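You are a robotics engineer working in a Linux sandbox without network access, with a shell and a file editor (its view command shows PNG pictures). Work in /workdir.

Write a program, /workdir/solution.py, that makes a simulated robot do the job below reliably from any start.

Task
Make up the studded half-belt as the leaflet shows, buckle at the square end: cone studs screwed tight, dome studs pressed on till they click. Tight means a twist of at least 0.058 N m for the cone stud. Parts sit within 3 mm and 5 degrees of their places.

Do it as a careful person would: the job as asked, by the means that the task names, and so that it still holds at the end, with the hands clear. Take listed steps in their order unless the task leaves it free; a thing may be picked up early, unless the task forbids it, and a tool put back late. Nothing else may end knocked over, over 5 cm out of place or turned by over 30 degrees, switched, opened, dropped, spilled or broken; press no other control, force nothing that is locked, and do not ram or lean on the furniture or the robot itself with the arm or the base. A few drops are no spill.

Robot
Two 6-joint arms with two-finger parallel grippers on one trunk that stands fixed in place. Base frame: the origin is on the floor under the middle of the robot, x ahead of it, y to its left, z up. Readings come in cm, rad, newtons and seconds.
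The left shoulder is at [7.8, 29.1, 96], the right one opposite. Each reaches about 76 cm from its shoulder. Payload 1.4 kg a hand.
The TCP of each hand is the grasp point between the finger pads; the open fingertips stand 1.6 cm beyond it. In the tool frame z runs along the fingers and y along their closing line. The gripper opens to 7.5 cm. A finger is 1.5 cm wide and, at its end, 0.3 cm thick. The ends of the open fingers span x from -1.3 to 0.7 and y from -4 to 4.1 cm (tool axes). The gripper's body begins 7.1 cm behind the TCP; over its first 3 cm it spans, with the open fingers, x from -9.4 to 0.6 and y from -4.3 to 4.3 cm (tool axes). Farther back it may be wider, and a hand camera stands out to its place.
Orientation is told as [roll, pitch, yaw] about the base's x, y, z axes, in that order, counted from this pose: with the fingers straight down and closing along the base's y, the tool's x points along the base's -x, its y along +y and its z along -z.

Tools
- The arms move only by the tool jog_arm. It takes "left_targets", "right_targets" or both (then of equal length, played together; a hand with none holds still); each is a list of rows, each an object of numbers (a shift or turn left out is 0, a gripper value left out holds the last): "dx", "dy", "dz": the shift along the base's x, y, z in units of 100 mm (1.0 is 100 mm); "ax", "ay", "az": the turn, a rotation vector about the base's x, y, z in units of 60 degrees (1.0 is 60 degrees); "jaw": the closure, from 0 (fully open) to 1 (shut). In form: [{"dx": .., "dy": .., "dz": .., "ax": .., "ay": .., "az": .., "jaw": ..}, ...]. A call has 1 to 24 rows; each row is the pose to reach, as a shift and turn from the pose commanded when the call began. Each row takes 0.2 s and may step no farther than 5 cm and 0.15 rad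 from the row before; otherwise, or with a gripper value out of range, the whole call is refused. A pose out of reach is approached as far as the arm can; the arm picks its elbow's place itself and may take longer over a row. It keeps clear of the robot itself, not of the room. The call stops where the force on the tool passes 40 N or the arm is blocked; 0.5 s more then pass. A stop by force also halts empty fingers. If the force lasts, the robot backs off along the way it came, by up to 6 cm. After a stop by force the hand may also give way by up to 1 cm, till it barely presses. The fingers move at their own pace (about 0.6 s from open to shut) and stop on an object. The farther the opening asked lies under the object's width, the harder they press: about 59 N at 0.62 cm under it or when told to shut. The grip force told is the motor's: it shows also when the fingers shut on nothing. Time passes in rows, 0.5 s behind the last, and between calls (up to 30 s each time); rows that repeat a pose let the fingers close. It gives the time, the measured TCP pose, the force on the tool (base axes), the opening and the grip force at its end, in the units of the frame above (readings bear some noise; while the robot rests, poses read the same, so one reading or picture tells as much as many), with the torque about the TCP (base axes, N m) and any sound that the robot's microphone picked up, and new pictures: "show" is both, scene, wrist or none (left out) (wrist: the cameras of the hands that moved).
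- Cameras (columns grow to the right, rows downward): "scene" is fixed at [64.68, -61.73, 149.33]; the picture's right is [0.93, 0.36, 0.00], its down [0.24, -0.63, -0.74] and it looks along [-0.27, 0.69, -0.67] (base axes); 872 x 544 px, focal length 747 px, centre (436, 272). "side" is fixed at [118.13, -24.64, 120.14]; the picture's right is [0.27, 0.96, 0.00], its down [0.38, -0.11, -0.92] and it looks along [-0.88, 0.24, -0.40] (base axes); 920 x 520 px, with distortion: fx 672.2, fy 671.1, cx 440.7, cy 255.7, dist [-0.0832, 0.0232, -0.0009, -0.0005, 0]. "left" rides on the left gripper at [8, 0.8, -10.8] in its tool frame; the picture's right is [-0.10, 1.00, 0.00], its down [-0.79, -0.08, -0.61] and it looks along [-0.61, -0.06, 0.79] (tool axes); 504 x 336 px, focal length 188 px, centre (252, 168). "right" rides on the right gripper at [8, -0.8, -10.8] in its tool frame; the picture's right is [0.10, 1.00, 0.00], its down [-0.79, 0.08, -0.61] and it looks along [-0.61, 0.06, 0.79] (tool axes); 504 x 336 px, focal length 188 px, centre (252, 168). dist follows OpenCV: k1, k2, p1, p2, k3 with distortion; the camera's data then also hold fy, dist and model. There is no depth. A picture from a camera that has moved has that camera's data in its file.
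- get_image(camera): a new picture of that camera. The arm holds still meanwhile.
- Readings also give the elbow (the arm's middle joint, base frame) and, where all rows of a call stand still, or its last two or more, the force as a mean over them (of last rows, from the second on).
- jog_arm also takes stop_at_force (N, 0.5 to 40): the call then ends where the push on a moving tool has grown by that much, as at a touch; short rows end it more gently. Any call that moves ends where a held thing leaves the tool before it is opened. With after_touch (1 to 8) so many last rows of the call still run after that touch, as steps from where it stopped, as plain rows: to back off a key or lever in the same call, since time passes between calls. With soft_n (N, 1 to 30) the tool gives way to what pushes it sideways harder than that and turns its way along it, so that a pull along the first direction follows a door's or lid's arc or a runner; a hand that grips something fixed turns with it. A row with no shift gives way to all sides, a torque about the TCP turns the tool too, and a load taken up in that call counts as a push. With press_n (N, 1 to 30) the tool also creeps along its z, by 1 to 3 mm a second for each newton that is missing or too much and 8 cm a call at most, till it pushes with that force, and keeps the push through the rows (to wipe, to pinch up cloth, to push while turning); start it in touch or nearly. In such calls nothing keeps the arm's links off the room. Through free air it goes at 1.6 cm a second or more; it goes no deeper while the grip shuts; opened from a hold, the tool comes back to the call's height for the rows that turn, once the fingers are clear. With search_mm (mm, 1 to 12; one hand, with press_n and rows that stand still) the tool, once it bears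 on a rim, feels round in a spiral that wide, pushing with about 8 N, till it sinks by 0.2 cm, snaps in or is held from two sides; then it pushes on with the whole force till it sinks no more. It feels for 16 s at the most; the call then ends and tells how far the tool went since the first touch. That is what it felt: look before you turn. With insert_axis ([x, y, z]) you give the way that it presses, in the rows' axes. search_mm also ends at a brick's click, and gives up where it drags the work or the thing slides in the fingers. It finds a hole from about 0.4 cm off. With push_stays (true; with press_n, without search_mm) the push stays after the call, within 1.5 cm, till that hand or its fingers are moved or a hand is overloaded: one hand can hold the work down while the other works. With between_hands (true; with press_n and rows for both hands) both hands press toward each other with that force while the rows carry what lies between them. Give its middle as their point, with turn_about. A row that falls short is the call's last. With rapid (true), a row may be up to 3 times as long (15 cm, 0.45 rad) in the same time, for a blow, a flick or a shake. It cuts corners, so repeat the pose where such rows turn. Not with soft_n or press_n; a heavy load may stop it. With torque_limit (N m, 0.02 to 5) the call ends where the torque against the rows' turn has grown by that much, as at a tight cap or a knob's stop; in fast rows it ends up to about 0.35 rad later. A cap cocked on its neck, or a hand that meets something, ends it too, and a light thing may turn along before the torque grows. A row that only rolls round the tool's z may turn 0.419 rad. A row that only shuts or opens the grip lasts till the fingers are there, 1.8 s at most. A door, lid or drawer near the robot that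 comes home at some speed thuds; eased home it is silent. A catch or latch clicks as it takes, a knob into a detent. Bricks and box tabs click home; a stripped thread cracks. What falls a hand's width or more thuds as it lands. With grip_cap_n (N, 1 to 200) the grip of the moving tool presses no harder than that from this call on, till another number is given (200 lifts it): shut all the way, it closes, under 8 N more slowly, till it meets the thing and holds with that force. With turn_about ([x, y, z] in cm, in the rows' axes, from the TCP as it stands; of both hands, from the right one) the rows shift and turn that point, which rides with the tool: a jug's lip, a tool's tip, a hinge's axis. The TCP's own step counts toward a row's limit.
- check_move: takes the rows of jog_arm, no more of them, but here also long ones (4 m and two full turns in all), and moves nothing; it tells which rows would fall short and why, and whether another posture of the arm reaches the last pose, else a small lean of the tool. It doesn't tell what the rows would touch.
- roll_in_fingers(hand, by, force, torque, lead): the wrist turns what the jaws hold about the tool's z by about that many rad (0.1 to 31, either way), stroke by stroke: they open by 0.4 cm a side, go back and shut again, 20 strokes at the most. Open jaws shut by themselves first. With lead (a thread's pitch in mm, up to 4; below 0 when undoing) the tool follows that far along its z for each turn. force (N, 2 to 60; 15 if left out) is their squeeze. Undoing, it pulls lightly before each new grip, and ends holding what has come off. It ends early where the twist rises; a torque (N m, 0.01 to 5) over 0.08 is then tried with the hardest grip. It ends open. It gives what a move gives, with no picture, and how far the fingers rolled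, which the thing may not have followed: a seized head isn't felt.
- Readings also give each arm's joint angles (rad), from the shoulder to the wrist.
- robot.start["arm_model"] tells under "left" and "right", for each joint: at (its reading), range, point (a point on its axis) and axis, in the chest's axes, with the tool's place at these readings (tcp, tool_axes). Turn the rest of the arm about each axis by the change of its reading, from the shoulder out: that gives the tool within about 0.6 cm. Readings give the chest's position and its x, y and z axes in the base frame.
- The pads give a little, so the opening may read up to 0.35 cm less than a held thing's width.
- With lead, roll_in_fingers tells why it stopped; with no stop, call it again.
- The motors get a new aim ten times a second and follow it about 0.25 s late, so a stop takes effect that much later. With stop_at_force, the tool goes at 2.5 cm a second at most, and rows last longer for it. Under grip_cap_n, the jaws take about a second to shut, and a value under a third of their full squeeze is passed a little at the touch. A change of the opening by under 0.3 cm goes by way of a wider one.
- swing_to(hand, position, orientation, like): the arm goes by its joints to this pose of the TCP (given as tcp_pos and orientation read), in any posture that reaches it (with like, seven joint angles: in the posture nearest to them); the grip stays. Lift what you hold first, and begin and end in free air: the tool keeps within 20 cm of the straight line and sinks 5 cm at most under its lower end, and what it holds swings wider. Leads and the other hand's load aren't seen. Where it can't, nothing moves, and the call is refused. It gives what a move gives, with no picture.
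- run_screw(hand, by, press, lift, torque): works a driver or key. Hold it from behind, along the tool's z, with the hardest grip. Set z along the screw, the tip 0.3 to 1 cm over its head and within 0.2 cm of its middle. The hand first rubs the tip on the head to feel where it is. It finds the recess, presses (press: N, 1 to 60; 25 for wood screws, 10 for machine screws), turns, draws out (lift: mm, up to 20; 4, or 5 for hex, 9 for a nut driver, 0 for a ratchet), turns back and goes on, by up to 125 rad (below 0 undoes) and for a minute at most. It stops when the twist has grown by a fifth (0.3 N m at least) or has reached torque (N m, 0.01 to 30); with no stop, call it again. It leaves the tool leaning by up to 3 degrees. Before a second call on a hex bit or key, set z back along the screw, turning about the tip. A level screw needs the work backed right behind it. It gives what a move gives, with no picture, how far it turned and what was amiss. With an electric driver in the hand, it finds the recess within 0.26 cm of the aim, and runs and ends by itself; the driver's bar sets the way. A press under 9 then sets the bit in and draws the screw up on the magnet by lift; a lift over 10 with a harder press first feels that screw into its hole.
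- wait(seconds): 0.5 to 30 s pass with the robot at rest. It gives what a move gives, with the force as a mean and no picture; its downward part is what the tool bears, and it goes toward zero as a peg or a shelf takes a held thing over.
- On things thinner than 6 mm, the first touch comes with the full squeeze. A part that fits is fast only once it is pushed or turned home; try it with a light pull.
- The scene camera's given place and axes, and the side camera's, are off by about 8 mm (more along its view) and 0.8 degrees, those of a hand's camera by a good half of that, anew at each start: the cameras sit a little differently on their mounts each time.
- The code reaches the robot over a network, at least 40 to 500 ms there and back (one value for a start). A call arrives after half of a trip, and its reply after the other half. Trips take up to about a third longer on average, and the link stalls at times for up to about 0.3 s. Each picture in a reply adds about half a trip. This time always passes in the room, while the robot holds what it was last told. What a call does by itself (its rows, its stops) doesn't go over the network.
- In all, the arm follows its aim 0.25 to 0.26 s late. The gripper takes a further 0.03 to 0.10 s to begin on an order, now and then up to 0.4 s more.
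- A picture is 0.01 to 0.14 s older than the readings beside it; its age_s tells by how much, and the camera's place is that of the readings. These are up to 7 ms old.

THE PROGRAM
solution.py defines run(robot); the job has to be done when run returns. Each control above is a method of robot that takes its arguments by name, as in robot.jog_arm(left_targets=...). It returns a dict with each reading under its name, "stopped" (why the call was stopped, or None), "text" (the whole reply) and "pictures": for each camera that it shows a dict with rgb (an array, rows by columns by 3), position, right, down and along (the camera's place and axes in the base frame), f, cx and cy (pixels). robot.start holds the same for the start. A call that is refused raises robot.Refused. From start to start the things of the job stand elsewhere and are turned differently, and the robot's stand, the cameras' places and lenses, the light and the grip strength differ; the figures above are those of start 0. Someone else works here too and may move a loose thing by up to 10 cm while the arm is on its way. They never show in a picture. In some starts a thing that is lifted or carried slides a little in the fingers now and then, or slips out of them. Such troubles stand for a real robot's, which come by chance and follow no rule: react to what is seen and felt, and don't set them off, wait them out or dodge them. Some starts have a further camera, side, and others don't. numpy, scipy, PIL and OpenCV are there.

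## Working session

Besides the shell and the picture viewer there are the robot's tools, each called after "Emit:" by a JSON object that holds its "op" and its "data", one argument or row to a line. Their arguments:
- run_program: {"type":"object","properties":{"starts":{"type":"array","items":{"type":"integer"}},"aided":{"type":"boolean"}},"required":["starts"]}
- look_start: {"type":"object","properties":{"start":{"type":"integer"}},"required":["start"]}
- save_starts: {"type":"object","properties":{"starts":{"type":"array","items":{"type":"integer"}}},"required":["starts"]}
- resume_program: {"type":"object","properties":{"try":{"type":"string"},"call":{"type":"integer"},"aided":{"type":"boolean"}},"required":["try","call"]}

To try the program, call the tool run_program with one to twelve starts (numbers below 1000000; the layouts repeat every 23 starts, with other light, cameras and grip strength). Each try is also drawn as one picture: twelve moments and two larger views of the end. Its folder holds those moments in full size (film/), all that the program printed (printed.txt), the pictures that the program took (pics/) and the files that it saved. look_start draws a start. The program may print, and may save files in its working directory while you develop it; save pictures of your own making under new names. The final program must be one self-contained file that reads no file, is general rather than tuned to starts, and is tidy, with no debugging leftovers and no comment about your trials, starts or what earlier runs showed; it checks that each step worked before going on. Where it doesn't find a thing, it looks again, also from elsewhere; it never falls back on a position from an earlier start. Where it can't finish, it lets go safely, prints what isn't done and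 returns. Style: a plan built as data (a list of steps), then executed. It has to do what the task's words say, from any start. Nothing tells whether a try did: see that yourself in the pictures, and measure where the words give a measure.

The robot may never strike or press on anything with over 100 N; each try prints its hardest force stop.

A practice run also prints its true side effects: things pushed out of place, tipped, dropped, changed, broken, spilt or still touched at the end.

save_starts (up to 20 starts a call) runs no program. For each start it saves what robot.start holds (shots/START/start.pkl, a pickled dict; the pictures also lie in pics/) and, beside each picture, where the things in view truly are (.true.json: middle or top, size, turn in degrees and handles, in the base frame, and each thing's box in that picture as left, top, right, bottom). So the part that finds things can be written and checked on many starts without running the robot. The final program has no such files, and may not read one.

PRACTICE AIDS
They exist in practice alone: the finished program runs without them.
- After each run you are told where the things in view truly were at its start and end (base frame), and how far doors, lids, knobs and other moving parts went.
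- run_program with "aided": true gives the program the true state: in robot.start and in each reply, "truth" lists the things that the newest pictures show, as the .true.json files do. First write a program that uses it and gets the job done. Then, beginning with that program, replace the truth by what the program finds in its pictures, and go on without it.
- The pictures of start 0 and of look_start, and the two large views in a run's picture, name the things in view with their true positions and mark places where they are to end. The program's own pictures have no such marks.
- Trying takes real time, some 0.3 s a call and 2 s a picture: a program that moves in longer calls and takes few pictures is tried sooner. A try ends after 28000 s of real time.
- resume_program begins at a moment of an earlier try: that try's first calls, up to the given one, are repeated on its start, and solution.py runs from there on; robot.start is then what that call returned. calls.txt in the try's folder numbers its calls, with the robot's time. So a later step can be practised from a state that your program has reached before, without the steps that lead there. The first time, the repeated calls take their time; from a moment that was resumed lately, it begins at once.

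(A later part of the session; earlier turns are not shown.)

```bash
cd /workdir/src; cat vis.py survey.py
```

```text
from shapes import *

# ---------------------------------------------------------------- measuring poses in pictures

FINE_STAGES = (3.0, 1.0), (2.0, 0.5), (1.5, 0.35)  # how far an edge is sought, and how near it should lie (pixels)


def sample(image, uv, mode=cv2.INTER_LINEAR):
    grid = np.clip(uv, -1e4, 1e4).reshape(len(uv), -1, 2).astype(np.float32)
    return cv2.remap(image, grid, None, mode, borderMode=cv2.BORDER_REPLICATE).reshape(uv.shape[:-1] + image.shape[2:])


def colour_cast(hues):
    """The hue that grey has in a picture: the one that is common there, and beside which the bench's hue is common too."""
    counts, edges, _ = np.histogram2d(*hues[::4, ::4].reshape(-1, 2).T, 120, [(-1.2, 1.2)] * 2)
    counts = cv2.GaussianBlur(counts, (0, 0), 3)
    both = counts * np.roll(counts, np.rint(np.divide(BENCH[:2], -0.02)).astype(int), (0, 1))
    return edges[list(np.unravel_index(both.argmax(), both.shape))] + 0.01


class View(Pose):
    """A picture, the pose of its camera and the things that may show in it."""

    def __init__(self, picture, pose, things=()):
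        super().__init__(pose.p, pose.R)
        self.things = list(things)
        self.f, self.centre = picture["f"], np.array([picture["cx"], picture["cy"]]) - 0.5
        self.rgb = np.asarray(picture["rgb"], np.float32)
        red, green, blue = cv2.split(np.log(cv2.GaussianBlur(self.rgb, (0, 0), 0.6) + 6))
        self.colour = cv2.merge([red - green, green - blue, 0.4 * green - 1.8])
        self.colour[..., :2] -= colour_cast(self.colour[..., :2])
        glare = np.clip((green - 5.25) / 0.15, 0, 1) * np.clip(3 - np.abs(red - green - 0.07) / 0.05, 0, 1)
        self.gilded = self.colour + glare[..., None] * (np.float32(GILT) - self.colour)
        self.size = np.array(self.rgb.shape[1::-1])
        self.hidden = np.zeros(self.rgb.shape[:2], np.uint8)

    def project(self, points):
        c = self.local(points)
        return c[..., :2] / np.maximum(c[..., 2:], 0.01) * self.f + self.centre

    def rays(self, uv):
        xy = (np.asarray(uv, float) - self.centre) / self.f
        return np.concatenate([xy, np.ones_like(xy[..., :1])], -1) @ self.R.T

    def shows(self, uv):
        ij = np.clip(np.rint(uv), 0, self.size - 1).astype(int)
        return ((uv > 3) & (uv < self.size - 4)).all(-1) & (self.hidden[ij[..., 1], ij[..., 0]] == 0)

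    def flow(self, points):
        """Pixels that each point moves for each cm that it moves in the room (n x 2 x 3)."""
        c = self.local(points)[:, :, None]
        return (self.R.T[:2] - c[:, :2] / c[:, 2:] * self.R[:, 2]) * self.f / c[:, 2:]

    def cast(self, uv):
        """Depth, colour and number of the first thing on the ray through each pixel."""
        depth, colour, owner = np.full(len(uv), np.inf), np.tile(BENCH, (len(uv), 1)), np.full(len(uv), -1)
        rays, (u, v) = self.rays(uv), uv.T.copy()
        for number, thing in enumerate(self.things):
            eye = thing.local(self.p)
            for solid in thing.shape.solids:
                box = self.project(thing.at(solid.corners))
                (u0, v0), (u1, v1) = box.min(0), box.max(0)
                rows = np.flatnonzero((u > u0) & (u < u1) & (v > v0) & (v < v1))
                if len(rows):
                    rate = solid.planes[:, :3] @ (rays[rows] @ thing.R).T + 1e-12
                    meet = -(solid.planes[:, :3] @ eye + solid.planes[:, 3])[:, None] / rate
                    entry = np.where(rate < 0, meet, -np.inf)
                    near = entry.max(0)
                    hit = (near < np.where(rate > 0, meet, np.inf).min(0)) & (near > 0) & (near < depth[rows])
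                    rows = rows[hit]
                    depth[rows], colour[rows], owner[rows] = near[hit], solid.colours[entry[:, hit].argmax(0)], number
        return depth, colour, owner


def edge_points(view, thing):
    """Rows of point, stride and kind along a thing's edges as the view sees them, in the thing's own frame."""
    eye, runs = thing.local(view.p), list(thing.shape.lines)
    for points, strides, thick in thing.shape.plates:
        facing = np.cross(strides, eye - points)[:, 2] < 0
        runs += [(points, strides, OUTLINE), (points[facing] - thick * UP, strides[facing], OUTLINE)]
    for points in thing.shape.rounds:
        uv = view.project(thing.at(points))
        if np.abs(uv - view.centre).max() < view.size[0]:
            hull = cv2.convexHull(uv.astype(np.float32), clockwise=True, returnPoints=False)[:, 0]
            runs.append((*trace(points[hull], 0.1), OUTLINE))
    return np.vstack([np.zeros((0, 7))] + [np.c_[p, s, np.full(len(p), kind)] for p, s, kind in runs if not thing.covered])


class Edges:
    """The points on the edges of some things that a view should show. What lies behind the vague ones is not known."""

    def __init__(self, view, things, spacing=2.0):
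        rows = [edge_points(view, thing) for thing in things]
        self.view = view
        self.owner = np.concatenate([np.full(len(r), view.things.index(t)) for r, t in zip(rows, things)])
        self.own, self.kind = np.vstack(rows)[:, :3], np.vstack(rows)[:, 6]
        self.uv = view.project(self.points())
        stride = view.project(np.vstack([t.at(r[:, :3] + 0.1 * r[:, 3:6]) for r, t in zip(rows, things)])) - self.uv
        self.stride = 10 * norm(stride) + 1e-9
        self.normal = 10 * np.c_[-stride[:, 1], stride[:, 0]] / self.stride[:, None]
        self.keep(view.shows(self.uv) & (np.arange(len(self.uv)) * 0.618 % 1 < self.stride / spacing))
        offsets = np.array([-2.4, -1.0, 1.0, 2.4])[:, None, None]
        depth, colour, owner = (a.reshape(4, len(self.uv), *a.shape[1:])
                                for a in view.cast((self.uv + offsets * self.normal).reshape(-1, 2)))
        self.contrast = (0.4 * (colour[0] - colour[3]) + 0.6 * (colour[1] - colour[2]))
        self.clean = (norm(colour[0] - colour[1]) < 0.01) & (norm(colour[2] - colour[3]) < 0.01)
        rays = view.rays(self.uv)
        ground = view.p + rays * view.p[2] / np.maximum(-rays[:, 2:], 1e-3)
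        self.vague = (owner[2] < 0) & (np.clip(ground, *WORK_AREA) != ground).any(1)
        distance = view.local(self.points())[:, 2]
        in_front = (depth[2] > 0.95 * distance) | (owner[2] == self.owner)
        outline = in_front & (norm(colour[1] - colour[2]) > 0.15) & (norm(self.contrast) > 0.15)
        inside = (owner == self.owner).all(0) & (depth[1] + depth[2] > 2 * distance - 0.4)
        self.keep((owner[1] == self.owner) & np.where(self.kind == OUTLINE, outline, inside))

    def keep(self, rows):
        vars(self).update({name: value[rows] for name, value in vars(self).items() if name != "view"})

    def colours(self, uv):
        """The picture's colours at pixels near each point (... x n x 2); on a washer, glare counts as its gilding."""
        gilt = np.array([thing.kind == "rosette washer" for thing in self.view.things])[self.owner]
        colours = sample(self.view.colour, uv)
        if gilt.any():
            colours[:, gilt] = sample(self.view.gilded, uv[:, gilt])
        return colours

    def points(self):
        points = self.own.copy()
        for number in np.unique(self.owner):
            points[self.owner == number] = self.view.things[number].at(self.own[self.owner == number])
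        return points

    def flow(self, unknowns):
        """Pixels that each point moves for a unit step of each unknown (n x 2 x unknowns)."""
        points, parts = self.points(), []
        flow = self.view.flow(points)
        for unknown in unknowns:
            family = unknown.pose.family()
            moves = np.array([(t in family) - (self.view in family) for t in self.view.things])[self.owner]
            part, rows = np.zeros((len(points), 2, len(unknown.x))), moves != 0
            lever = np.cross((points[rows] - unknown.pose.p)[:, None], flow[rows])
            part[rows] = np.concatenate([flow[rows], lever], 2) @ unknown.basis * moves[rows, None, None]
            parts.append(part)
        return np.concatenate(parts, 2)

    def search(self, reach):
        """Finds, within reach pixels across each edge, the picture's edge that looks most like it."""
        self.found, self.weight = self.uv, np.zeros(len(self.uv))
        if not len(self.uv):
            return self
        steps, kind = np.arange(-reach - 2, reach + 2.1, 0.5), self.kind[:, None]
        width = np.select([self.kind == OUTLINE, self.kind == RIM], [0.9, 0.4], np.clip(self.stride, 1, 6))
        along = np.c_[self.normal[:, 1], -self.normal[:, 0]] * width[:, None]
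        across = self.uv[:, None] + steps[:, None] * self.normal[:, None]
        rgb = sum(sample(self.view.rgb, across + a * along[:, None], cv2.INTER_CUBIC) for a in np.linspace(-1, 1, 5)) / 5
        grey, slope = rgb.mean(2), rgb[:, 4:-2] - rgb[:, 2:-4] + 0.5 * (rgb[:, 5:-1] - rgb[:, 1:-5])
        ridge = grey[:, 3:-3] - (grey[:, :-6] + grey[:, 6:]) / 2
        strength = np.select([kind == DARK_LINE, kind == LIGHT_LINE, kind == RIM],
                             [-2 * ridge, ridge, slope.mean(2)], norm(slope) / np.sqrt(3))
        colour = self.colours(across.swapaxes(0, 1)).swapaxes(0, 1)
        change = colour[:, :-6] - colour[:, 6:]
        agreed = (change * self.contrast[:, None]).sum(2) / (norm(self.contrast)[:, None] + 1e-9)
        alike = np.clip(2.5 * agreed / (norm(change) + 1e-9) - 0.5, 0, 1) * np.clip(
            4 * agreed / (norm(self.contrast)[:, None] + 0.1) - 0.5, 0, 1)
        alike[(self.kind != OUTLINE) | self.vague] = 1
        a, b, c = strength[:, :-2], strength[:, 1:-1], strength[:, 2:]
        quality = (b >= a) * (b > c) * np.clip(b / 7 - 1, 0, 1) * alike[:, 1:-1]
        shift = steps[4:-4] + 0.25 * np.clip((c - a) / np.maximum(2 * b - a - c, 1e-6), -1, 1)
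        best = np.arange(len(b)), np.argmax(quality * np.sqrt(np.abs(b)) * (1 - 0.5 * (steps[4:-4] / reach) ** 2), 1)
        self.found, self.weight = self.uv + shift[best][:, None] * self.normal, quality[best]
        return self

    def miss(self):
        return ((self.found - self.view.project(self.points())) * self.normal).sum(1)


class Unknown:
    """A pose that a fit may change, within what its covariance allows."""

    def __init__(self, pose, cov):
        values, vectors = np.linalg.eigh(cov)
        self.pose = pose
        self.basis = vectors[:, values > 1e-10] * np.sqrt(values[values > 1e-10])
        self.x, self.cov = np.zeros(self.basis.shape[1]), cov

    def step(self, change):
        self.x = self.x + change
        shift, turn = (self.basis @ change).reshape(2, 3)
        self.pose.move_to(Pose(self.pose.p + shift, rot(turn) @ self.pose.R))


def align(views, things, unknown, seed=0):
    """Brings one unknown pose to within a pixel or two, by a narrowing random search on colour contrasts."""
    if not things:
        return
    random, root = np.random.default_rng(seed), 1.3 * np.eye(len(unknown.x))
    for level in range(5):
        sets = [e for e in (Edges(v, [t for t in things if t in v.things], 1.0) for v in views) if len(e.uv) > 5]
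        for e in sets:
            e.keep((e.kind == OUTLINE) | (e.kind == RIM))
            J = np.einsum("ni,nik->nk", e.normal, e.flow([unknown])) @ root
            worth = np.sqrt((J @ np.linalg.inv(J.T @ J + 10 * np.eye(len(root))) * J).sum(1) + 1e-9) ** 1.5
            e.keep(random.choice(len(J), min(3 * len(J), 400), p=worth / worth.sum()) if len(J) else [])
        sets = [(e, e.flow([unknown])) for e in sets if len(e.uv) > 5]
        widths = [norm(np.einsum("ni,nik->nk", e.normal, flow) @ root) for e, flow in sets]
        if not sets or np.percentile(np.concatenate(widths), 90) < 0.9:
            return
        probes = []
        for (e, flow), width in zip(sets, widths):
            offset = (1.2 + np.minimum(width, 25) * random.uniform(0, 1, (2, len(width)))) * [[-1], [1]]
            offset[:, e.kind == RIM] = [[-1.2], [1.5]]
            uv = e.uv + offset[..., None] * e.normal
            wanted = np.subtract(*e.view.cast(uv.reshape(-1, 2))[1].reshape(2, -1, 3))
            wanted[e.kind == RIM] = BLACK
            probes.append((e, uv, flow, wanted.astype(np.float32)))
        mean = 0.0
        for _ in range(3):
            tries = mean + random.standard_normal((300, len(root))) @ root.T
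            score = -0.5 * norm(tries + unknown.x) ** 2
            for e, uv, flow, wanted in probes:
                moved = np.moveaxis(flow @ tries.T, 2, 0)
                change = e.colours(uv[0] + moved) - e.colours(uv[1] + moved)
                size = np.maximum(norm(change), 0.7 * norm(wanted) + 0.05) * np.maximum(norm(wanted), 0.5)
                score += 150 * (np.einsum("tnc,nc->tn", change, wanted) / size).mean(1)
            best = tries[np.argsort(-score)[:24]]
            mean = best[:12].mean(0)
            root = np.linalg.cholesky(0.85 * np.cov(best.T).reshape(len(root), -1) + 0.15 * root @ root.T)
        unknown.step(mean)


def refine(views, things, unknowns, stages=FINE_STAGES):
    """Moves the unknown poses till the things' edges lie on the pictures'; notes how well each thing matches."""
    sizes = np.cumsum([0] + [len(u.x) for u in unknowns])
    for reach, width in stages:
        sets = [Edges(v, [t for t in things if t in v.things]).search(reach) for v in views]
        J = np.vstack([np.einsum("ni,nik->nk", e.normal, e.flow(unknowns)) for e in sets])
        trust = np.concatenate([e.weight * np.where(e.clean & ~e.vague, 1, 0.3) for e in sets])
        for widen in (3, 2, 1, 1, 1):
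            miss = np.concatenate([e.miss() for e in sets])
            weight = trust / (1 + (miss / (widen * width)) ** 2) ** 2 / (2 * width) ** 2
            cov = np.linalg.inv(J.T @ (J * weight[:, None]) + np.eye(sizes[-1]))
            change = cov @ (J.T @ (weight * miss) - np.concatenate([u.x for u in unknowns]))
            for unknown, a, b in zip(unknowns, sizes, sizes[1:]):
                unknown.step(change[a:b])
                unknown.cov = unknown.basis @ cov[a:b, a:b] @ unknown.basis.T
    hits = [(e.weight > 0.3) & (np.abs(e.miss()) < 1.0) for e in sets]
    for thing in things:
        mine = np.concatenate([hit[(e.owner == e.view.things.index(thing)) & (~e.vague | (e.weight > 0.3))]
                               for e, hit in zip(sets, hits) if thing in e.view.things])
        thing.match, thing.shown = mine.sum() / max(len(mine), 10), len(mine)


def matching(things):
    """The share of some things' edge points that the last fit found in its pictures."""
    return sum(thing.match * thing.shown for thing in things) / max(sum(thing.shown for thing in things), 1)


def locate(view, things, unknown, tries, enough=0.65):
    """Fits an unknown pose, anew if the things match poorly; keeps the best fit and gives how well it matches."""
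    start, fits = unknown.pose.shifted(), []
    for seed in range(tries):
        unknown.pose.move_to(start)
        unknown.x = np.zeros_like(unknown.x)
        align([view], things, unknown, seed)
        refine([view], things, [unknown])
        fits.append((matching(things), unknown.pose.shifted(), unknown.x))
        if fits[-1][0] > enough:
            break
    match, pose, unknown.x = max(fits, key=lambda fit: fit[0])
    unknown.pose.move_to(pose)
    return match


def track(view, thing, cov, least=0.45):
    """Fits a thing near where it is thought to be; leaves it there if the picture does not bear the fit out."""
    before, match = thing.shifted(), thing.match
    if not (found := locate(view, thing.family(), Unknown(thing, cov), 2, max(least, 0.65)) >= least):
        thing.move_to(before)
        thing.match = match
    return found
from vis import *

# ---------------------------------------------------------------- finding things

SHEENS = {GILT: [(0.1, 0.5, 0.35), (0.26, 1.0, 0.07), (0.04, 0.15, 0.4)],
          BRASS: [(0.08, 1.1, -0.13), (0.05, 0.4, 0.2)], PEWTER: [(-0.11, 0.05, 0.0), (-0.02, 0.01, 0.33)]}
RESTS = {"buckle tab": ("tab rest", -1.64), "ring tab": ("tab rest", -1.16),
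         "filler strip": ("filler rest", 0.0), "face strap": ("face rest", 0.0)}
KIT = {"buckle tab": 1, "ring tab": 1, "filler strip": 1, "face strap": 1, "rosette washer": 2, "dome stud": 3, "cone stud": 4}


def likeness(seen, colour, shadow=0.05):
    off = seen - colour
    off[..., 2] -= np.clip(off[..., 2], -shadow, 0)
    return np.exp(-0.5 * ((off / (0.1 + 0.2 * np.abs(colour))) ** 2).sum(-1))


def candidates(view, kind, foot, count):
    """Scored poses at a height where the picture has the colour and outline of such a thing, the likeliest first."""
    body, is_round = SHAPES[kind].solids[0], kind in ROUND
    top = body.corners[:, 2].max() * (0.5 if is_round else 1)
    cell = 0.25 if is_round else 0.5
    marks = np.arange(-42, 42, cell)
    grid = np.stack(np.meshgrid(marks, marks, [foot + top]), -1)[:, :, 0]
    uv = view.project(grid)
    seen, shown = sample(view.colour, uv), view.shows(uv)
    expected = view.cast(uv.reshape(-1, 2))[1].reshape(seen.shape) if view.things else np.zeros_like(seen)
    on_mat = shown & (norm(expected) == 0)
    seen = seen - (np.median(seen[on_mat], 0) if view.things and on_mat.sum() > 200 else 0)
    explained = (likeness(seen, expected, 0.3) * shown).astype(np.float32)
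    fit = np.max([likeness(seen, shade) for shade in [body.colour] + SHEENS.get(body.colour, [])], 0) * shown
    fit = (fit / (fit + explained + 0.1)).astype(np.float32)
    half, found = int((norm(body.corners[:, :2]).max() + 1.2) / cell), []
    for yaw in [0.0] if is_round else np.arange(0, np.pi, 2 / half):
        mask = np.zeros((2 * half + 1, 2 * half + 1), np.uint8)
        corners = (body.corners @ rot(yaw * UP).T)[:, :2] / cell + half
        cv2.fillConvexPoly(mask, cv2.convexHull(np.rint(corners * 16).astype(np.int32)), 1, shift=4)
        border = np.abs(cv2.distanceTransform(1 - mask, cv2.DIST_L2, 3) * cell - 0.7) < 0.4
        score = cv2.filter2D(fit, -1, mask / mask.sum()) * np.sqrt(np.abs(cv2.filter2D(explained, -1, border / border.sum())))
        score *= (np.clip(grid, *SEARCH_AREA) == grid).all(-1)
        for _ in range(count if is_round else 2):
            i, j = np.unravel_index(score.argmax(), score.shape)
            found.append((score[i, j], Pose(grid[i, j] - top * UP, rot(yaw * UP))))
            cv2.circle(score, (int(j), int(i)), half - 2, 0, -1)
    poses = []
    for score, pose in sorted(found, key=lambda f: -f[0]):
        if score > 0.2 and all(norm(pose.p - other.p) > (1.2 if is_round else 3) for _, other in poses):
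            poses.append((score, pose))
    return poses[:count]


def metal_shown(view, kind, pose):
    """The share of a tab's buckle or ring that shows as bright grey metal."""
    wire = trace(np.c_[WIRES[kind], np.full(len(WIRES[kind]), 0.4)], 0.3, closed=False)[0]
    leather = np.median(sample(view.colour, view.project(pose.at(circle(1.0, 0.6, 12)))), 0)
    seen = sample(view.colour, view.project(pose.at(wire)))
    return np.mean((norm(seen[:, :2]) < 0.17) & (seen[:, 2] > leather[2] + 0.05))


def stands_out(view, thing):
    """The share of the picture just around a thing that looks as it should without it."""
    ring = trace(cv2.convexHull(view.project(thing.corners).astype(np.float32))[:, 0], 1.0)[0]
    ring = np.vstack([ring + share * (ring - ring.mean(0)) for share in (0.5, 1.0)])
    off = sample(view.colour, ring) - view.cast(ring)[1]
    off[:, 2] -= np.clip(off[:, 2], -0.4, 0.1)
    return np.mean(norm(off) < 0.22)


def support(thing, others):
    """The height of the highest of some other things under a thing."""
    body = thing.at(thing.shape.solids[0].corners) * [1, 1, 0]
    under = np.vstack([body.mean(0) + share * (body - body.mean(0)) for share in np.linspace(0.1, 0.9, 7)])
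    heights = np.arange(0.03, 3, 0.1)
    points = under + heights[:, None, None] * UP
    return max([0.0] + [height + 0.05 for other in others + thing.riders if other is not thing and other.distance(thing.p) < 13
                        for height in heights[(other.distance(points) < 0).any(1)]])


def find(view, kind, feet, count=1):
    """Up to count things of a kind that the view shows besides those known, standing at one of some heights."""
    known, found = list(view.things), []
    ends = (0, np.pi) if kind in WIRES else (0,)
    for foot in feet:
        for (score, pose), end in itertools.product(candidates(view, kind, foot, count + 2), ends):
            thing = Thing(kind, pose.turned(end * UP, pose.p))
            if kind in RESTS and foot == REST_TOP and support(thing, known) == 0:
                thing.riders = [Thing(RESTS[kind][0], thing @ Pose([RESTS[kind][1], 0, -REST_TOP]))]
            view.things = known + thing.family()
            unknown = Unknown(thing, spread((0.2, 0.2, 0), 0) if kind in ROUND else spread((0.7, 0.7, 0), (0, 0, 6)))
            align([view], [thing], unknown)
            refine([view], [thing], [unknown])
            view.things, thing.cov = known, unknown.cov
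            if kind in WIRES:
                metal = {other: metal_shown(view, other, thing) for other in WIRES}
                score = metal[kind] if metal[kind] == max(0.5, *metal.values()) else 0
            if kind in ROUND:
                score *= max(0, 5 * stands_out(view, thing) - 3.2)
            if score and thing.match > 0.45:
                found.append((score + thing.match - min(abs(support(thing, known) - foot), 0.3), thing))
    things = []
    for _, thing in sorted(found, key=lambda f: -f[0]):
        if all(norm(thing.p - other.p) > 1.2 for other in things):
            things.append(thing)
    return things[:count]


def camera_pose(picture):
    u, _, vt = np.linalg.svd(np.c_[picture["right"], picture["down"], picture["along"]])
    return Pose(picture["position"], u @ vt)


def find_mat(picture):
    """The camera's pose in the work frame, which lies on the bench under the mat, with x toward the strap's round end."""
    for height in (74, 70, 78, 66, 82, 86):
        view, found = View(picture, camera_pose(picture).shifted([-50, 0, -height])), []
        for (_, pose), end in itertools.product(candidates(view, "backing strap", 0, 2), (0, np.pi)):
            pose = pose.turned(end * UP, pose.at([-0.5, 0, 0]))
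            mat, strap = Thing("mat", pose), Thing("backing strap", pose)
            view.things, mat.riders = [mat, strap], [strap]
            both = Unknown(mat, spread(0.5, (0.8, 0.8, 1.5)) + spread((0, 0, 3), 0, view.R))
            align([view], view.things, both)
            refine([view], view.things, [both])
            if min(mat.match, strap.match) > 0.55:
                found.append((mat.match + strap.match, mat.inverse() @ view))
        if found:
            return max(found, key=lambda f: f[0])[1]
    return None


def find_washers(view):
    """The two washers and the bar that they lie on."""
    known, best = list(view.things), (1.6, [])
    for (_, a), (_, b) in itertools.combinations(candidates(view, "rosette washer", REST_TOP, 5), 2):
        if 2.6 < norm(a.p - b.p) < 8:
            rest = Thing("washer rest", Pose((a.p + b.p) / 2 - REST_TOP * UP, rot(bearing(a.p - b.p) * UP)))
            group = [Thing("rosette washer", a), Thing("rosette washer", b), rest]
            view.things = known + group
            unknowns = [Unknown(t, spread((0.5, 0.5, 0), (0, 0, 4 * (t is rest)))) for t in group]
            for unknown in unknowns[::-1]:
                align([view], [unknown.pose], unknown)
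            refine([view], group, unknowns)
            best = max(best, (sum(t.match for t in group), group), key=lambda f: f[0])
    view.things = known
    return best[1]


def find_kit(view, kinds, astray):
    """Adds to the view the missing parts and the rests under them. Kinds that have gone astray may lie on anything."""
    for kind in kinds:
        missing, found = KIT[kind] - sum(thing.kind == kind for thing in view.things), []
        if missing == 2 and kind == "rosette washer" and all(thing.kind != "washer rest" for thing in view.things):
            found = find_washers(view)
        if missing and not found and (kind in astray or kind != "rosette washer"):
            feet = (0, MAT_TOP, BACKING_TOP, REST_TOP, FACE_TOP, 2.5) if kind in astray else [REST_TOP * (kind in RESTS)]
            found = find(view, kind, feet, missing)
        for thing in found:
            for member in thing.family():
                member.cov = flat(0.15, 1, member)
            view.things, thing.riders = view.things + thing.family(), []
```

```bash
cd /workdir/src; cat shapes.py harness.py xlib.py xw.py build.py rp.py; cat ../brief.sh ../lg.sh
```

```text
from geom import *

# ---------------------------------------------------------------- what the things look like (cm)

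POSTS = (-11.2, -7.0, -3.4, 0.0, 3.4, 7.0, 11.2)
POST_TOPS = (2.81, 2.51, 2.27, 2.27, 2.27, 2.51, 2.81)
POST_RADII = (0.238, 0.238, 0.172, 0.172, 0.172, 0.238, 0.238)
OUTER_HOLES = {"buckle tab": 2.1, "ring tab": 2.1, "filler strip": 3.4, "face strap": 11.2}
MAT_TOP, BACKING_TOP, FILLER_TOP, FACE_TOP, WASHER_TOP, REST_TOP = 0.37, 0.78, 1.38, 1.73, 2.02, 1.17

WORK_AREA, SEARCH_AREA = ((-38, -19, -1), (23, 15, 1)), ((-40, -28, -1), (30, 18, 9))

# Colours as log(red / green), log(green / blue) and 0.4 log(green), counted from the mat's grey
GREY, BLACK, BENCH, WOOD = (0.0, 0.0, 0.0), (0.0, 0.0, -0.35), (-0.39, 0.03, 0.15), (0.22, 0.3, 0.21)
TAN, WINE, CREAM, SLATE = (0.33, 0.42, 0.24), (0.47, 0.08, 0.04), (0.08, 0.25, 0.39), (0.05, 0.06, 0.05)
STEEL, PEWTER = (0.0, 0.04, 0.26), (-0.08, 0.04, 0.15)
BRASS, POST_BRASS, GILT = (0.06, 0.8, 0.02), (0.5, 1.1, 0.0), (0.19, 0.75, 0.18)
OUTLINE, DARK_LINE, LIGHT_LINE, RIM, CREASE = range(5)


def circle(radius, z, count):
    a = np.arange(count) * 2 * np.pi / count
    return np.c_[radius * np.cos(a), radius * np.sin(a), np.full(count, z)]


def rounded(x0, x1, half, z, r0=0.0, r1=0.0, arc=8):
    """Corners, anticlockwise, of a rectangle whose ends have the corner radii r0 and r1."""
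    centres = [(x1 - r1, r1 - half, r1), (x1 - r1, half - r1, r1), (x0 + r0, half - r0, r0), (x0 + r0, r0 - half, r0)]
    return np.array([(x + r * np.cos(a), y + r * np.sin(a), z) for i, (x, y, r) in enumerate(centres)
                     for a in np.linspace(i - 1, i, arc if r else 1) * np.pi / 2])


def trace(corners, step, closed=True):
    """Evenly spaced points along a line of corners, and the stride that leads from each to the next."""
    corners = np.vstack([corners, corners[:1]]) if closed else np.asarray(corners)
    run = np.r_[0, np.cumsum(norm(np.diff(corners, axis=0)))]
    marks = np.arange(step / 2, run[-1] - step / 4, step)
    a, b = (np.stack([np.interp(marks + d * step, run, c) for c in corners.T], 1) for d in (-0.1, 0.1))
    return (a + b) / 2, (b - a) * 5


class Solid:
    """A convex piece of a thing."""

    def __init__(self, corners, colour, side_colour=None):
        self.corners, self.colour = np.array(corners, float), colour
        self.planes = np.unique(ConvexHull(self.corners).equations.round(5), axis=0)
        self.colours = np.where(np.abs(self.planes[:, 2:3]) > 0.5, colour, side_colour or colour)


class Shape:
    """The solids of a thing, and the edges and lines by which it is measured."""

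    def __init__(self):
        self.solids, self.plates, self.lines, self.rounds = [], [], [], []

    def block(self, low, high):
        self.solids.append(Solid(list(itertools.product(*zip(low, high))), BLACK))
        return self

    def plate(self, x0, x1, half, z0, z1, colour, r0=0.0, r1=0.0, shade=-0.3):
        self.plates.append((*trace(rounded(x0, x1, half, z1, r0, r1), 0.2), z1 - z0))
        corners = np.vstack([rounded(x0, x1, half, z, r0, r1, 4) for z in (z0, z1)])
        self.solids.append(Solid(corners, colour, (0.7 * colour[0], colour[1], shade)))
        return self

    def line(self, corners, kind, step=0.2, closed=True):
        self.lines.append((*trace(corners, step, closed), kind))
        return self

    def holes(self, places, radius, z):
        for x in places:
            self.line(circle(radius, z, 24) + [x, 0, 0], RIM, 0.12)
        return self

    def turned(self, profile, colour, x=0.0):
        self.rounds.append(np.vstack([circle(r, z, 36) for r, z in profile]) + [x, 0, 0])
        self.solids.append(Solid(np.vstack([circle(r, z, 12) for r, z in profile]) + [x, 0, 0], colour))
        return self

    def skin(self):
        """Points all over the shape, for keeping clear of it."""
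        rims = [points[::2] - drop * UP for points, _, thick in self.plates for drop in (0, thick)]
        return np.vstack([solid.corners for solid in self.solids] + rims)

    def wire(self, path):
        for a, b in zip(path, path[1:] + path[:1]):
            ends = [circle(0.22, z, 6) + [*end, 0] for end in (a, b) for z in (0.08, 0.52)]
            self.solids.append(Solid(np.vstack(ends), STEEL))
        return self


def belt_shape():
    shape = Shape().plate(-17.8, 16.8, 2.01, MAT_TOP, BACKING_TOP, TAN, 0.4, 2.0)
    shape.line(rounded(-17.44, 16.43, 1.65, BACKING_TOP, 0.0, 1.64), DARK_LINE)
    for x, top, r in zip(POSTS, POST_TOPS, POST_RADII):
        shape.turned([(r, BACKING_TOP), (r, top - 0.11), (r - 0.1, top)], STEEL if r > 0.2 else POST_BRASS, x)
    return shape


def tab_shape(wire):
    shape = Shape().plate(-3.63, 4.0, 1.81, 0, 0.6, WINE, 0.3, 0.3)
    return shape.line(rounded(-3.25, 3.65, 1.45, 0.6), LIGHT_LINE).holes((-2.1, 2.1), 0.283, 0.6).wire(wire)


def rest_shape(*bars):
    shape = Shape()
    shape.solids.append(Solid(list(itertools.product(bars, (-0.5, 0.5), (0, 0.5))), WOOD))
    for x in bars:
        shape.plate(x - 0.6, x + 0.6, 3.0, 0, REST_TOP, WOOD, shade=-0.1)
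    return shape


def finger_shape(side):
    """A finger whose pad lies at y = 0. Each section gives z, the x of its back and front, and its thickness."""
    sections = [(1.6, -0.49, 0.66, 0.27), (-1.3, -2.8, 0.71, 0.77), (-3.8, -4.62, 0.76, 1.79), (-7.1, -7.2, 0.8, 2.75)]
    shape = Shape()
    for pair in zip(sections, sections[1:]):
        shape.solids.append(Solid([(x, y * side, z) for z, back, front, thick in pair
                                   for x, y in ((back, 0), (back, 0.25), (front, 0), (front, thick))], BLACK))
        if pair[1] != sections[-1]:
            shape.rounds.append(shape.solids[-1].corners)
    return shape


WIRES = {"buckle tab": [(-3.6, -2.3), (-7.0, -2.35), (-7.45, -1.8), (-7.45, 0), (-3.8, 0), (-7.45, 0), (-7.45, 1.8),
                        (-7.0, 2.35), (-3.6, 2.3)],
         "ring tab": [(-4.0 - 2.4 * np.sin(a), 2.4 * np.cos(a)) for a in np.linspace(-0.2, np.pi + 0.2, 8)]}
ROUND = ("rosette washer", "cone stud", "dome stud")
SHAPES = {
    "mat": Shape().plate(-21.48, 21.48, 4.98, 0, MAT_TOP, GREY),
    "backing strap": belt_shape(),
    "buckle tab": tab_shape(WIRES["buckle tab"]),
    "ring tab": tab_shape(WIRES["ring tab"]),
    "filler strip": Shape().plate(-4.93, 4.93, 1.84, 0, 0.6, CREAM, 0.35, 0.35).holes(POSTS[2:5], 0.23, 0.6),
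    "face strap": (Shape().plate(-12.6, 12.6, 2.0, 0, 0.35, SLATE, 0.8, 0.8)
                   .line(rounded(-12.24, 12.24, 1.65, 0.35, 0.45, 0.45), LIGHT_LINE)
                   .holes(POSTS[2:5], 0.23, 0.35).holes(POSTS[:2] + POSTS[5:], 0.287, 0.35)),
    "rosette washer": Shape().turned([(1.21, 0), (1.21, 0.29)], GILT).holes((0,), 0.272, 0.29),
    "cone stud": Shape().turned([(0.675, 0), (0.675, 0.84), (0.11, 2.0)], PEWTER).line(circle(0.66, 0.89, 24), CREASE, 0.12),
    "dome stud": Shape().turned([(0.765, 0)] + [(0.765 * np.cos(a), 0.63 + 0.585 * np.sin(a))
                                                for a in np.linspace(0, 1.4, 5)], BRASS),
    "tab rest": rest_shape(-3.75, 3.75),
    "filler rest": rest_shape(-2.45, 2.45),
    "face rest": rest_shape(-9.0, 9.0),
    "washer rest": Shape().plate(-4.99, 4.99, 0.79, 0, REST_TOP, WOOD, shade=-0.1),
    "first finger": finger_shape(-1),
    "second finger": finger_shape(1),
    "hand": (Shape().block((-9.4, -5.0, -11.0), (0.6, 5.0, -7.1)).block((-8.5, -4.0, -20.0), (0.0, 4.0, -11.0))
             .block((0.0, -2.2, -14.0), (9.0, 2.2, -11.3))),
    "camera": Shape().block((-1.2, -1.2, -2.5), (1.2, 1.2, -0.01)),
}


class Thing(Pose):
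    """A thing in the room, with the covariance of its place and turn."""

    def __init__(self, kind, pose=Pose()):
        super().__init__(pose.p, pose.R)
        self.kind, self.shape = kind, SHAPES[kind]
        self.cov, self.match, self.shown, self.covered = np.zeros((6, 6)), 0.0, 0, False

    @property
    def corners(self):
        return self.at(np.vstack([solid.corners for solid in self.shape.solids]))

    def distance(self, points):
        """About how far each point is outside the thing."""
        points = self.local(points)
        return np.min([(points @ s.planes[:, :3].T + s.planes[:, 3]).max(-1) for s in self.shape.solids], 0)


def holes(kind):
    return np.outer([-1, 1], [OUTER_HOLES.get(kind, 0), 0, 0])


def misfit(thing, goal):
    """How far each outer hole of a part is from where a goal pose has it."""
    return thing.at(holes(thing.kind)) - goal.at(holes(thing.kind))


def spread(shift, turn, axes=np.eye(3)):
    """Covariance of a pose from its spreads (cm, degrees) along the given axes."""
    root = np.kron(np.eye(2), axes) * np.r_[np.broadcast_to(shift, 3), np.broadcast_to(turn, 3) * DEG]
    return root @ root.T


def flat(shift, turn, thing):
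    """The covariance of a thing that can only slide and turn on what it stands on."""
    return spread((shift, shift, 0), (0, 0, 0 if thing.kind in ROUND else turn))

# ================= dev harness
import pickle, os, sys, time, traceback
np.set_printoptions(precision=2, suppress=True, linewidth=220)
_out = None
def say(*a, **k):
    global _out
    if _out is None: _out = open('out.txt', 'w')
    __import__("builtins").print(*[round(float(x), 2) if isinstance(x, (float, np.floating)) else x for x in a], file=_out, flush=True, **k)
def extra(r):
    return ' | '.join(l for l in r['text'].split('\n') if not l.startswith(('left_', 'right_', 'chest', 't:', 'left joints', 'right joints', 'pictures')))
class Spy:
    def __init__(s, robot, n=0):
        s._r, s.start, s.Refused, s.n, s.log, s.truth = robot, robot.start, robot.Refused, n, [], robot.start.get('truth')
    def __getattr__(s, name):
        def f(**kw):
            s.n += 1
            r = getattr(s._r, name)(**kw)
            if r.get('truth') and r.get('pictures'): s.truth = r['truth']
            s.log.append((s.n, name, kw, {k: v for k, v in r.items() if k != 'pictures'}))
            e = re.sub(r'stops so far: [^|]*(\| )?', '', extra(r))
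            if e and name != 'get_image': say('   #%d' % s.n, e[:110])
            return r
        return f
def draw(view, sc=2):
    im = cv2.resize(np.ascontiguousarray(view.rgb[..., ::-1].astype(np.uint8)), None, fx=sc, fy=sc, interpolation=cv2.INTER_CUBIC)
    e = Edges(view, view.things).search(1.5)
    for uv, w, m in zip(e.uv, e.weight, e.miss()):
        cv2.circle(im, tuple(int(round(k)) for k in (uv + .5) * sc - .5), 0, (255, 0, 0) if w < 0.3 else (0, 255, 0) if abs(m) < 0.5 else (0, 0, 255), -1)
    return im[:460] if view.size[0] < 600 else im
OFF = {'buckle tab': -1.8, 'ring tab': -1.25, 'backing strap': -0.5}
def true_frame(spy):
    if not hasattr(Spy, 'W'):
        L = pickle.load(open('/workdir/tmp/layouts.pkl', 'rb'))
        f = [t for t in spy.truth if t['name'] == 'filler strip'][0]['centre']
        i = min(L, key=lambda i: min(norm(p[:2] - f[:2]) for k, p, R in L[i]['things'] if k == 'filler strip'))
        k, p, R = L[i]['things'][0]
        Spy.W = Pose(p, rot(round(bearing(R[:, 0]) / (45 * DEG)) * 45 * DEG * UP)).inverse()
    return Spy.W
def truth(b, t):
    if not b.robot.truth: return ''
    W = true_frame(b.robot); own = Thing(t.kind).corners
    c = t.at([OFF.get(t.kind, 0), 0, (own[:, 2].max() + own[:, 2].min()) / 2])
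    m = [x for x in b.robot.truth if x['name'] == t.kind]
    if not m: return ''
    x = min(m, key=lambda x: norm(W.at(x['centre']) - c))
    return f"[true-est {W.at(x['centre']) - c} foot {x['foot_top_z'][0] - 74:.1f} tilt {x.get('tilt')} yaw {x.get('yaw')}]"
_look = Bench.look
LOOKS = []
def look(b, arm, *a, **k):
    before = arm.tool.shifted(); g0 = arm.held and arm.tool.inverse() @ arm.held; t = time.time()
    view = _look(b, arm, *a, **k)
    s = ''; LOOKS.append((b.robot.n, arm.name, arm.joints, None, before.p, before.R, arm.tool.p, arm.tool.R, arm.errors, arm.base.p, arm.base.R))
    if arm.held:
        g = arm.tool.inverse() @ arm.held
        s = f'held {g.p - g0.p} {rotvec(g.R @ g0.R.T) / DEG} m={arm.held.match or 0:.2f} {truth(b, arm.held)}'
    low = [f'{t.kind}:{t.match:.1f}' for t in b.things if t.shown > 15 and t.match < 0.3]
    say(f'  look#{b.robot.n}', arm.name[0], arm.tool.p - before.p, round(norm(rotvec(arm.tool.R @ before.R.T)) / DEG, 1), f'M{matching(b.standing()):.2f}', s, *low)
    os.makedirs('v', exist_ok=True); cv2.imwrite(f'v/{b.robot.n:03d}{arm.name[0]}.jpg', draw(view), [1, 95, cv2.IMWRITE_JPEG_SAMPLING_FACTOR, cv2.IMWRITE_JPEG_SAMPLING_FACTOR_444])
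    return view
Bench.look = look
class _P(pickle.Pickler):
    def persistent_id(s, o):
        if isinstance(o, View) and o.size[0] > 600: return ('view', dict(f=o.f, cx=o.centre[0] + .5, cy=o.centre[1] + .5, rgb=o.rgb.astype(np.uint8)), o.p, o.R)
        if isinstance(o, Spy): return ('robot',)
        if isinstance(o, Shape): return ('shape', [k for k, v in SHAPES.items() if v is o][0])
        if isinstance(o, type) and globals().get(o.__name__) is o and o.__module__ == Pose.__module__: return ('class', o.__name__)
def checkpoint(b, tag=''):
    os.makedirs('ck', exist_ok=True)
    with open(f'ck/{b.robot.n}.pkl', 'wb') as f: _P(f).dump((b, getattr(Spy, 'W', None)))
def restore(path, spy):
    class U(pickle.Unpickler):
        def persistent_load(s, k): return spy if k[0] == 'robot' else View(k[1], Pose(*k[2:])) if k[0] == 'view' else SHAPES[k[1]] if k[0] == 'shape' else globals()[k[1]]
    b, W = U(open(path, 'rb')).load()
    if W is not None: Spy.W = W
    Thing.covered = False
    for a in b.arms: vars(a).setdefault("reserve", 0.36); vars(a).setdefault("awkward", [])
    return b
def st(arm):
    r = arm.reply; n = arm.name
    return f"#{arm.robot.n} F{np.array(r[n+'_wrist_force'])} T{np.array(r[n+'_torque'])} w{r[n+'_grip_width']} g{r[n+'_grasp_force']}"
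def rawtruth(b, t):
    W = true_frame(b.robot)
    m = [x for x in b.robot.truth if x['name'] == t.kind]
    return min(m, key=lambda x: norm(W.at(x['centre']) - t.p))

T0 = time.time()
def print(*a): say('!!', *a)
_take_up = take_up
def take_up(b, thing, c):
    y, r, p = Rotation.from_matrix(c.grip.R @ DOWN).as_euler('ZXY') / DEG
    say(f'  take {type(c.grip).__name__} {c.arm.name} cost {c.cost:.1f} pitch {-p:.0f} roll {r:.0f} at {c.grip.point} from {thing.p} to {c.end.p} spare {c.arm.solve(c.start @ c.grip)[1]:.1f} {c.arm.solve(c.end @ c.grip)[1]:.1f}')
    _take_up(b, thing, c); say('   got', st(c.arm))
_carry_out = carry_out
def carry_out(b, step, again):
    say(f'== {step.part} {step.x} #{b.robot.n} t={b.robot.log[-1][3].get("t") if b.robot.log else 0} real={time.time() - T0:.0f}'); checkpoint(b)
    _carry_out(b, step, again)
_run = run
_Bench = Bench
def whole(robot, ck=None, steps=None):
    global leaflet, prepare
    spy = Spy(robot, ck[1] if ck else 0)
    if spy.truth and not ck: true_frame(spy)
    if steps is not None:
        plan = [leaflet()[i] for i in steps]; leaflet = lambda: plan
    if ck:
        b = restore(f'/workdir/runs/{ck[0]}/ck/{ck[1]}.pkl', spy)
        Bench.__init__ = lambda s, r: vars(s).update(vars(b)); prepare = lambda b, a: None
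    try: _run(spy)
    except Exception: say(traceback.format_exc())
    say(f'end real={time.time() - T0:.0f}')
    pickle.dump((spy.log, LOOKS), open('log.pkl', 'wb'))
def run(robot):
    whole(robot, globals().get('CK'), globals().get('STEPS'))
import sys,re
mods=['geom','shapes','vis','survey','arm','cell','grasp','skills','job']
import os
mods=[m for m in mods if os.path.exists(f'/workdir/src/{m}.py')]
src=[re.sub(r'^from (%s) import \*\n\n?'%'|'.join(mods),'',open(f'/workdir/src/{m}.py').read(),flags=re.M) for m in mods]
s='\n\n'.join(src)
if len(sys.argv)==1: s=re.sub(r'^ *say\(.*\n','',s,flags=re.M)
else:
    s+=open('/workdir/src/harness.py').read()+open('/workdir/src/xlib.py').read()+'\n'+'\n'.join(sys.argv[2:])+'\n'+open('/workdir/src/'+sys.argv[1]).read()
open('/workdir/solution.py','w').write(s); compile(s,'solution.py','exec'); print(len(s.split('\n')),'lines')
"""replay(run, ck, stop): feeds a run's logged replies to its own code from a checkpoint till a call"""
import pickle, glob, json, os, cv2, numpy as np
class Stop(BaseException): pass
def pictures(run, log):
    files = sorted(glob.glob(f'/workdir/runs/{run}/pics/*.png'), key=lambda f: int(os.path.basename(f).split('_')[0]))
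    want = [(n, kw.get('camera') or [k[:-8] for k in kw if k.endswith('_targets')][0]) for n, name, kw, r in log if name == 'get_image' or kw.get('show') == 'wrist']
    return {n: (c, f) for (n, c), f in zip(want, files[len(files) - len(want):])}
def pic(f):
    return dict(json.load(open(f[:-3] + 'json')), rgb=cv2.imread(f)[..., ::-1].copy())
def replay(run, ck, stop, step, src=None, ckrun=None, snap=False, again=False):
    src = src or f'/workdir/runs/{run}/solution.py'
    G = {'__name__': '<run_path>'}; exec(compile(open(src).read(), src, 'exec'), G)
    G['say'] = lambda *a, **k: print(*[round(float(x), 2) if isinstance(x, (float, np.floating)) else x for x in a])
    log = pickle.load(open(f'/workdir/runs/{run}/log.pkl', 'rb'))[0]; P = pictures(run, log); L = {e[0]: e for e in log}
    os.makedirs('/workdir/tmp/rp', exist_ok=True); os.chdir('/workdir/tmp/rp')
    class R:
        start = {}; Refused = KeyError
        def __getattr__(s, name):
            def f(**kw):
                if spy.n > stop: spy.n -= 1; raise Stop
                n, nm, _, r = L[spy.n]; assert nm == name, (n, nm, name)
                return dict(r, pictures={P[n][0]: pic(P[n][1])} if n in P else {})
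            return f
    spy = G['Spy'](R(), ck); b = G['restore'](f'/workdir/runs/{ckrun or run}/ck/{ck}.pkl', spy)
    if snap:
        G['say'] = lambda *a, **k: 0; old = G['Bench'].look
        def look(b, arm):
            if not arm.reply.get('pictures', {}).get(arm.name): arm.reply = dict(arm.reply, pictures={arm.name: b.picture(arm.name)})
            b.who, b.tr = arm.name, spy.truth; G['checkpoint'](b); return old(b, arm)
        G['Bench'].look = look
    try: G['_carry_out'](b, G['leaflet']()[step], again)
    except Stop: pass
    except G['Trouble'] as t: print('Trouble', t)
    return G, b
def code(src='/workdir/solution.py'):
    G = {'__name__': '<run_path>'}; exec(compile(open(src).read(), src, 'exec'), G)
    G['say'] = lambda *a, **k: print(*[round(float(x), 2) if isinstance(x, (float, np.floating)) else x for x in a], **k)
    os.makedirs('/workdir/tmp/rp', exist_ok=True); os.chdir('/workdir/tmp/rp'); return G
def snap(G, n, path=None):
    class R: start = {}; Refused = KeyError
    spy = G['Spy'](R, n); b = G['restore'](path or f'/workdir/tmp/rp/ck/{n}.pkl', spy); spy.truth = getattr(b, 'tr', None)
    return b, b.arms[getattr(b, 'who', '') == 'right']
def zoom(G, view, p, half=22, sc=8):
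    u, v = np.rint(view.project(p)).astype(int) - half; u, v = max(u, 0), max(v, 0)
    im = cv2.resize(np.ascontiguousarray(view.rgb[v:v + 2 * half, u:u + 2 * half, ::-1].astype(np.uint8)), None, fx=sc, fy=sc, interpolation=cv2.INTER_CUBIC)
    e = G['Edges'](view, view.things).search(1.5)
    for uv, w, m in zip(e.uv, e.weight, e.miss()):
        cv2.circle(im, tuple(int(round(k)) for k in (uv - [u, v] + .5) * sc - .5), 1, (255, 0, 0) if w < 0.3 else (0, 255, 0) if abs(m) < 0.5 else (0, 0, 255), -1)
    return im
def show(ims, cols=5):
    h, w = max(i.shape[0] for i in ims), max(i.shape[1] for i in ims); cols = min(cols, len(ims))
    ims = [np.pad(i, ((0, h - i.shape[0]), (0, w - i.shape[1]), (0, 0))) for i in ims] + [np.zeros((h, w, 3), np.uint8)] * (-len(ims) % cols)
    cv2.imwrite('/workdir/tmp/m.png', np.vstack([np.hstack(ims[i:i + cols]) for i in range(0, len(ims), cols)]))
cd /workdir; date; n=${1:-$(ls runs | tail -1 | cut -d_ -f1)}; for d in runs/${n}_start*; do echo -n "${d#runs/}: "; python3 - $d <<'P'
import sys,re
n=0;o=[];step=''
for l in open(sys.argv[1]+'/out.txt'):
    m=re.search(r'#(\d+)',l)
    if m: n=m[1]
    if l.startswith('=='): step=l[3:7]+l.split('#')[0].split()[-1]+'#'+n
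    if l.startswith('!! Trouble'): o.append(f'[{step} @{n}] '+l[12:70].strip())
    elif l.startswith('!!'): o.append(l[3:30].strip())
    elif re.match(r'\w*Error',l) or 'leant' in l or 'thud' in l or 'crack' in l: o.append(l[:90].strip())
print('; '.join(o))
P
done
# lg.sh run from to [width]
cd /workdir; python3 - "$@" <<'P'
import sys,re
a,b=int(sys.argv[2]),int(sys.argv[3]); w=int(sys.argv[4]) if len(sys.argv)>4 else 140; n=0
for l in open(f'runs/{sys.argv[1]}/out.txt'):
    m=re.search(r'#(\d+)',l)
    if m: n=int(m[1])
    if a<=n<=b:
        l=re.sub(r' T\[[^]]*\]','',l); l=re.sub(r'(held \[[^]]*\]) \[[^]]*\]',r'\1',l); l=re.sub(r'\[ +','[',l); l=re.sub(r' +\]',']',l); l=re.sub(r' +',' ',l); l=re.sub(r'(?<![\d])0\.(?=\d)','.',l); l=re.sub(r'-?0\.(?=[ \]])','0',l); l=l.replace('true-est ','').replace('look#','#')
        print(l.strip()[:w])
P
```

```bash
cd /workdir; sh lg.sh 043_start150 288 335 230
```

```text
#289 stopped in row 3 (right hand): the torque grew by the amount asked; the commanded pose is now the measured one
twist .08 True 21.83 -.08 #289 F[3.2 2.6 1.8] w1.25 g56.8
#291 r [-.02 -.01 -.1] .1 M.87
seat cone stud True .53 [.01 .01 .05] .0 strap [.14 .31 0] .46 [[.03 -.11 .02] foot 1.7 tilt 0 yaw -22.0]
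== cone stud -7.0 #291 t=649.6 real=950
take Grip left cost .0 pitch 14 roll 0 at [0 0 .75] from [-5.54 -16.71 0] to [-6.86 .26 2.88] spare 11.4 2.2
#295 l [-.16 -.02 .1] .4 M.74
#297 l [.01 -.02 .05] .3 M.72
got #299 F[-.1 -1.1 -2.4] w1.29 g22.4
#300 l [.04 .05 .07] .5 M.87 held [0 0 0] m=.67 [[.02 .01 -.01] foot 3.8 tilt 0 yaw -129.0]
#302 l [.03 -.02 .01] .1 M.84 held [0 0 0] m=.83 [[.07 .03 .06] foot 2.8 tilt 0 yaw -129.0]
#304 l [-.02 .12 .08] .2 M.83 held [0 0 0] m=.69 [[.09 .09 .04] foot 2.9 tilt 0 yaw -129.0]
#306 l [-.04 -.08 -.06] .2 M.85 held [0 0 0] m=.65 [[.04 .06 .05] foot 2.9 tilt 0 yaw -129.0]
#312 l [.09 -.01 .18] .3 M.82 held [.07 0 .07] m=.78 [[.03 -.08 .07] foot 2.2 tilt 0 yaw -143.0]
sunk .38 ahead .58 [.01 0 .4] [.01 0 .4] #312 F[3.1 -1.6 12.2] w1.25 g21.8
#316 l [-.08 -.04 -.32] .3 M.85
seat cone stud True .83 [0 0 .04] .0 strap [.14 .34 0] .93 [[.04 -.06 -.04] foot 2.2 tilt 0 yaw -143.0]
strokes left 160.0 pitch 14.0
#317 l [.07 0 .08] .1 M.85
#322 l [-.05 .04 .09] .1 M.81
back [.07 .08 -.08] fwd [-.08 .09 -.12] 5.46 1.25 4.9 [.14 .35] .91
#325 l [.22 -.21 .09] .7 M.84
back [.15 -.2 .12] fwd [-.17 .06 -.08] 5.01 1.29 1.6 [.23 .35] .74
back [.14 .06 .01] fwd [-.08 .02 -.14] 4.57 1.25 1.8 [.23 .35] .74
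back [0 -.12 .01] fwd [-.05 -.08 -.19] 4.12 1.29 1.0 [.23 .35] .74
back [.07 -.01 -.01] fwd [-.01 .01 -.13] 3.68 1.25 .8 [.23 .35] .74
back [-.03 0 .03] fwd [-.01 .12 -.01] 3.23 1.29 .8 [.23 .35] .74
!! Trouble: the hand's camera does not show what it should
```

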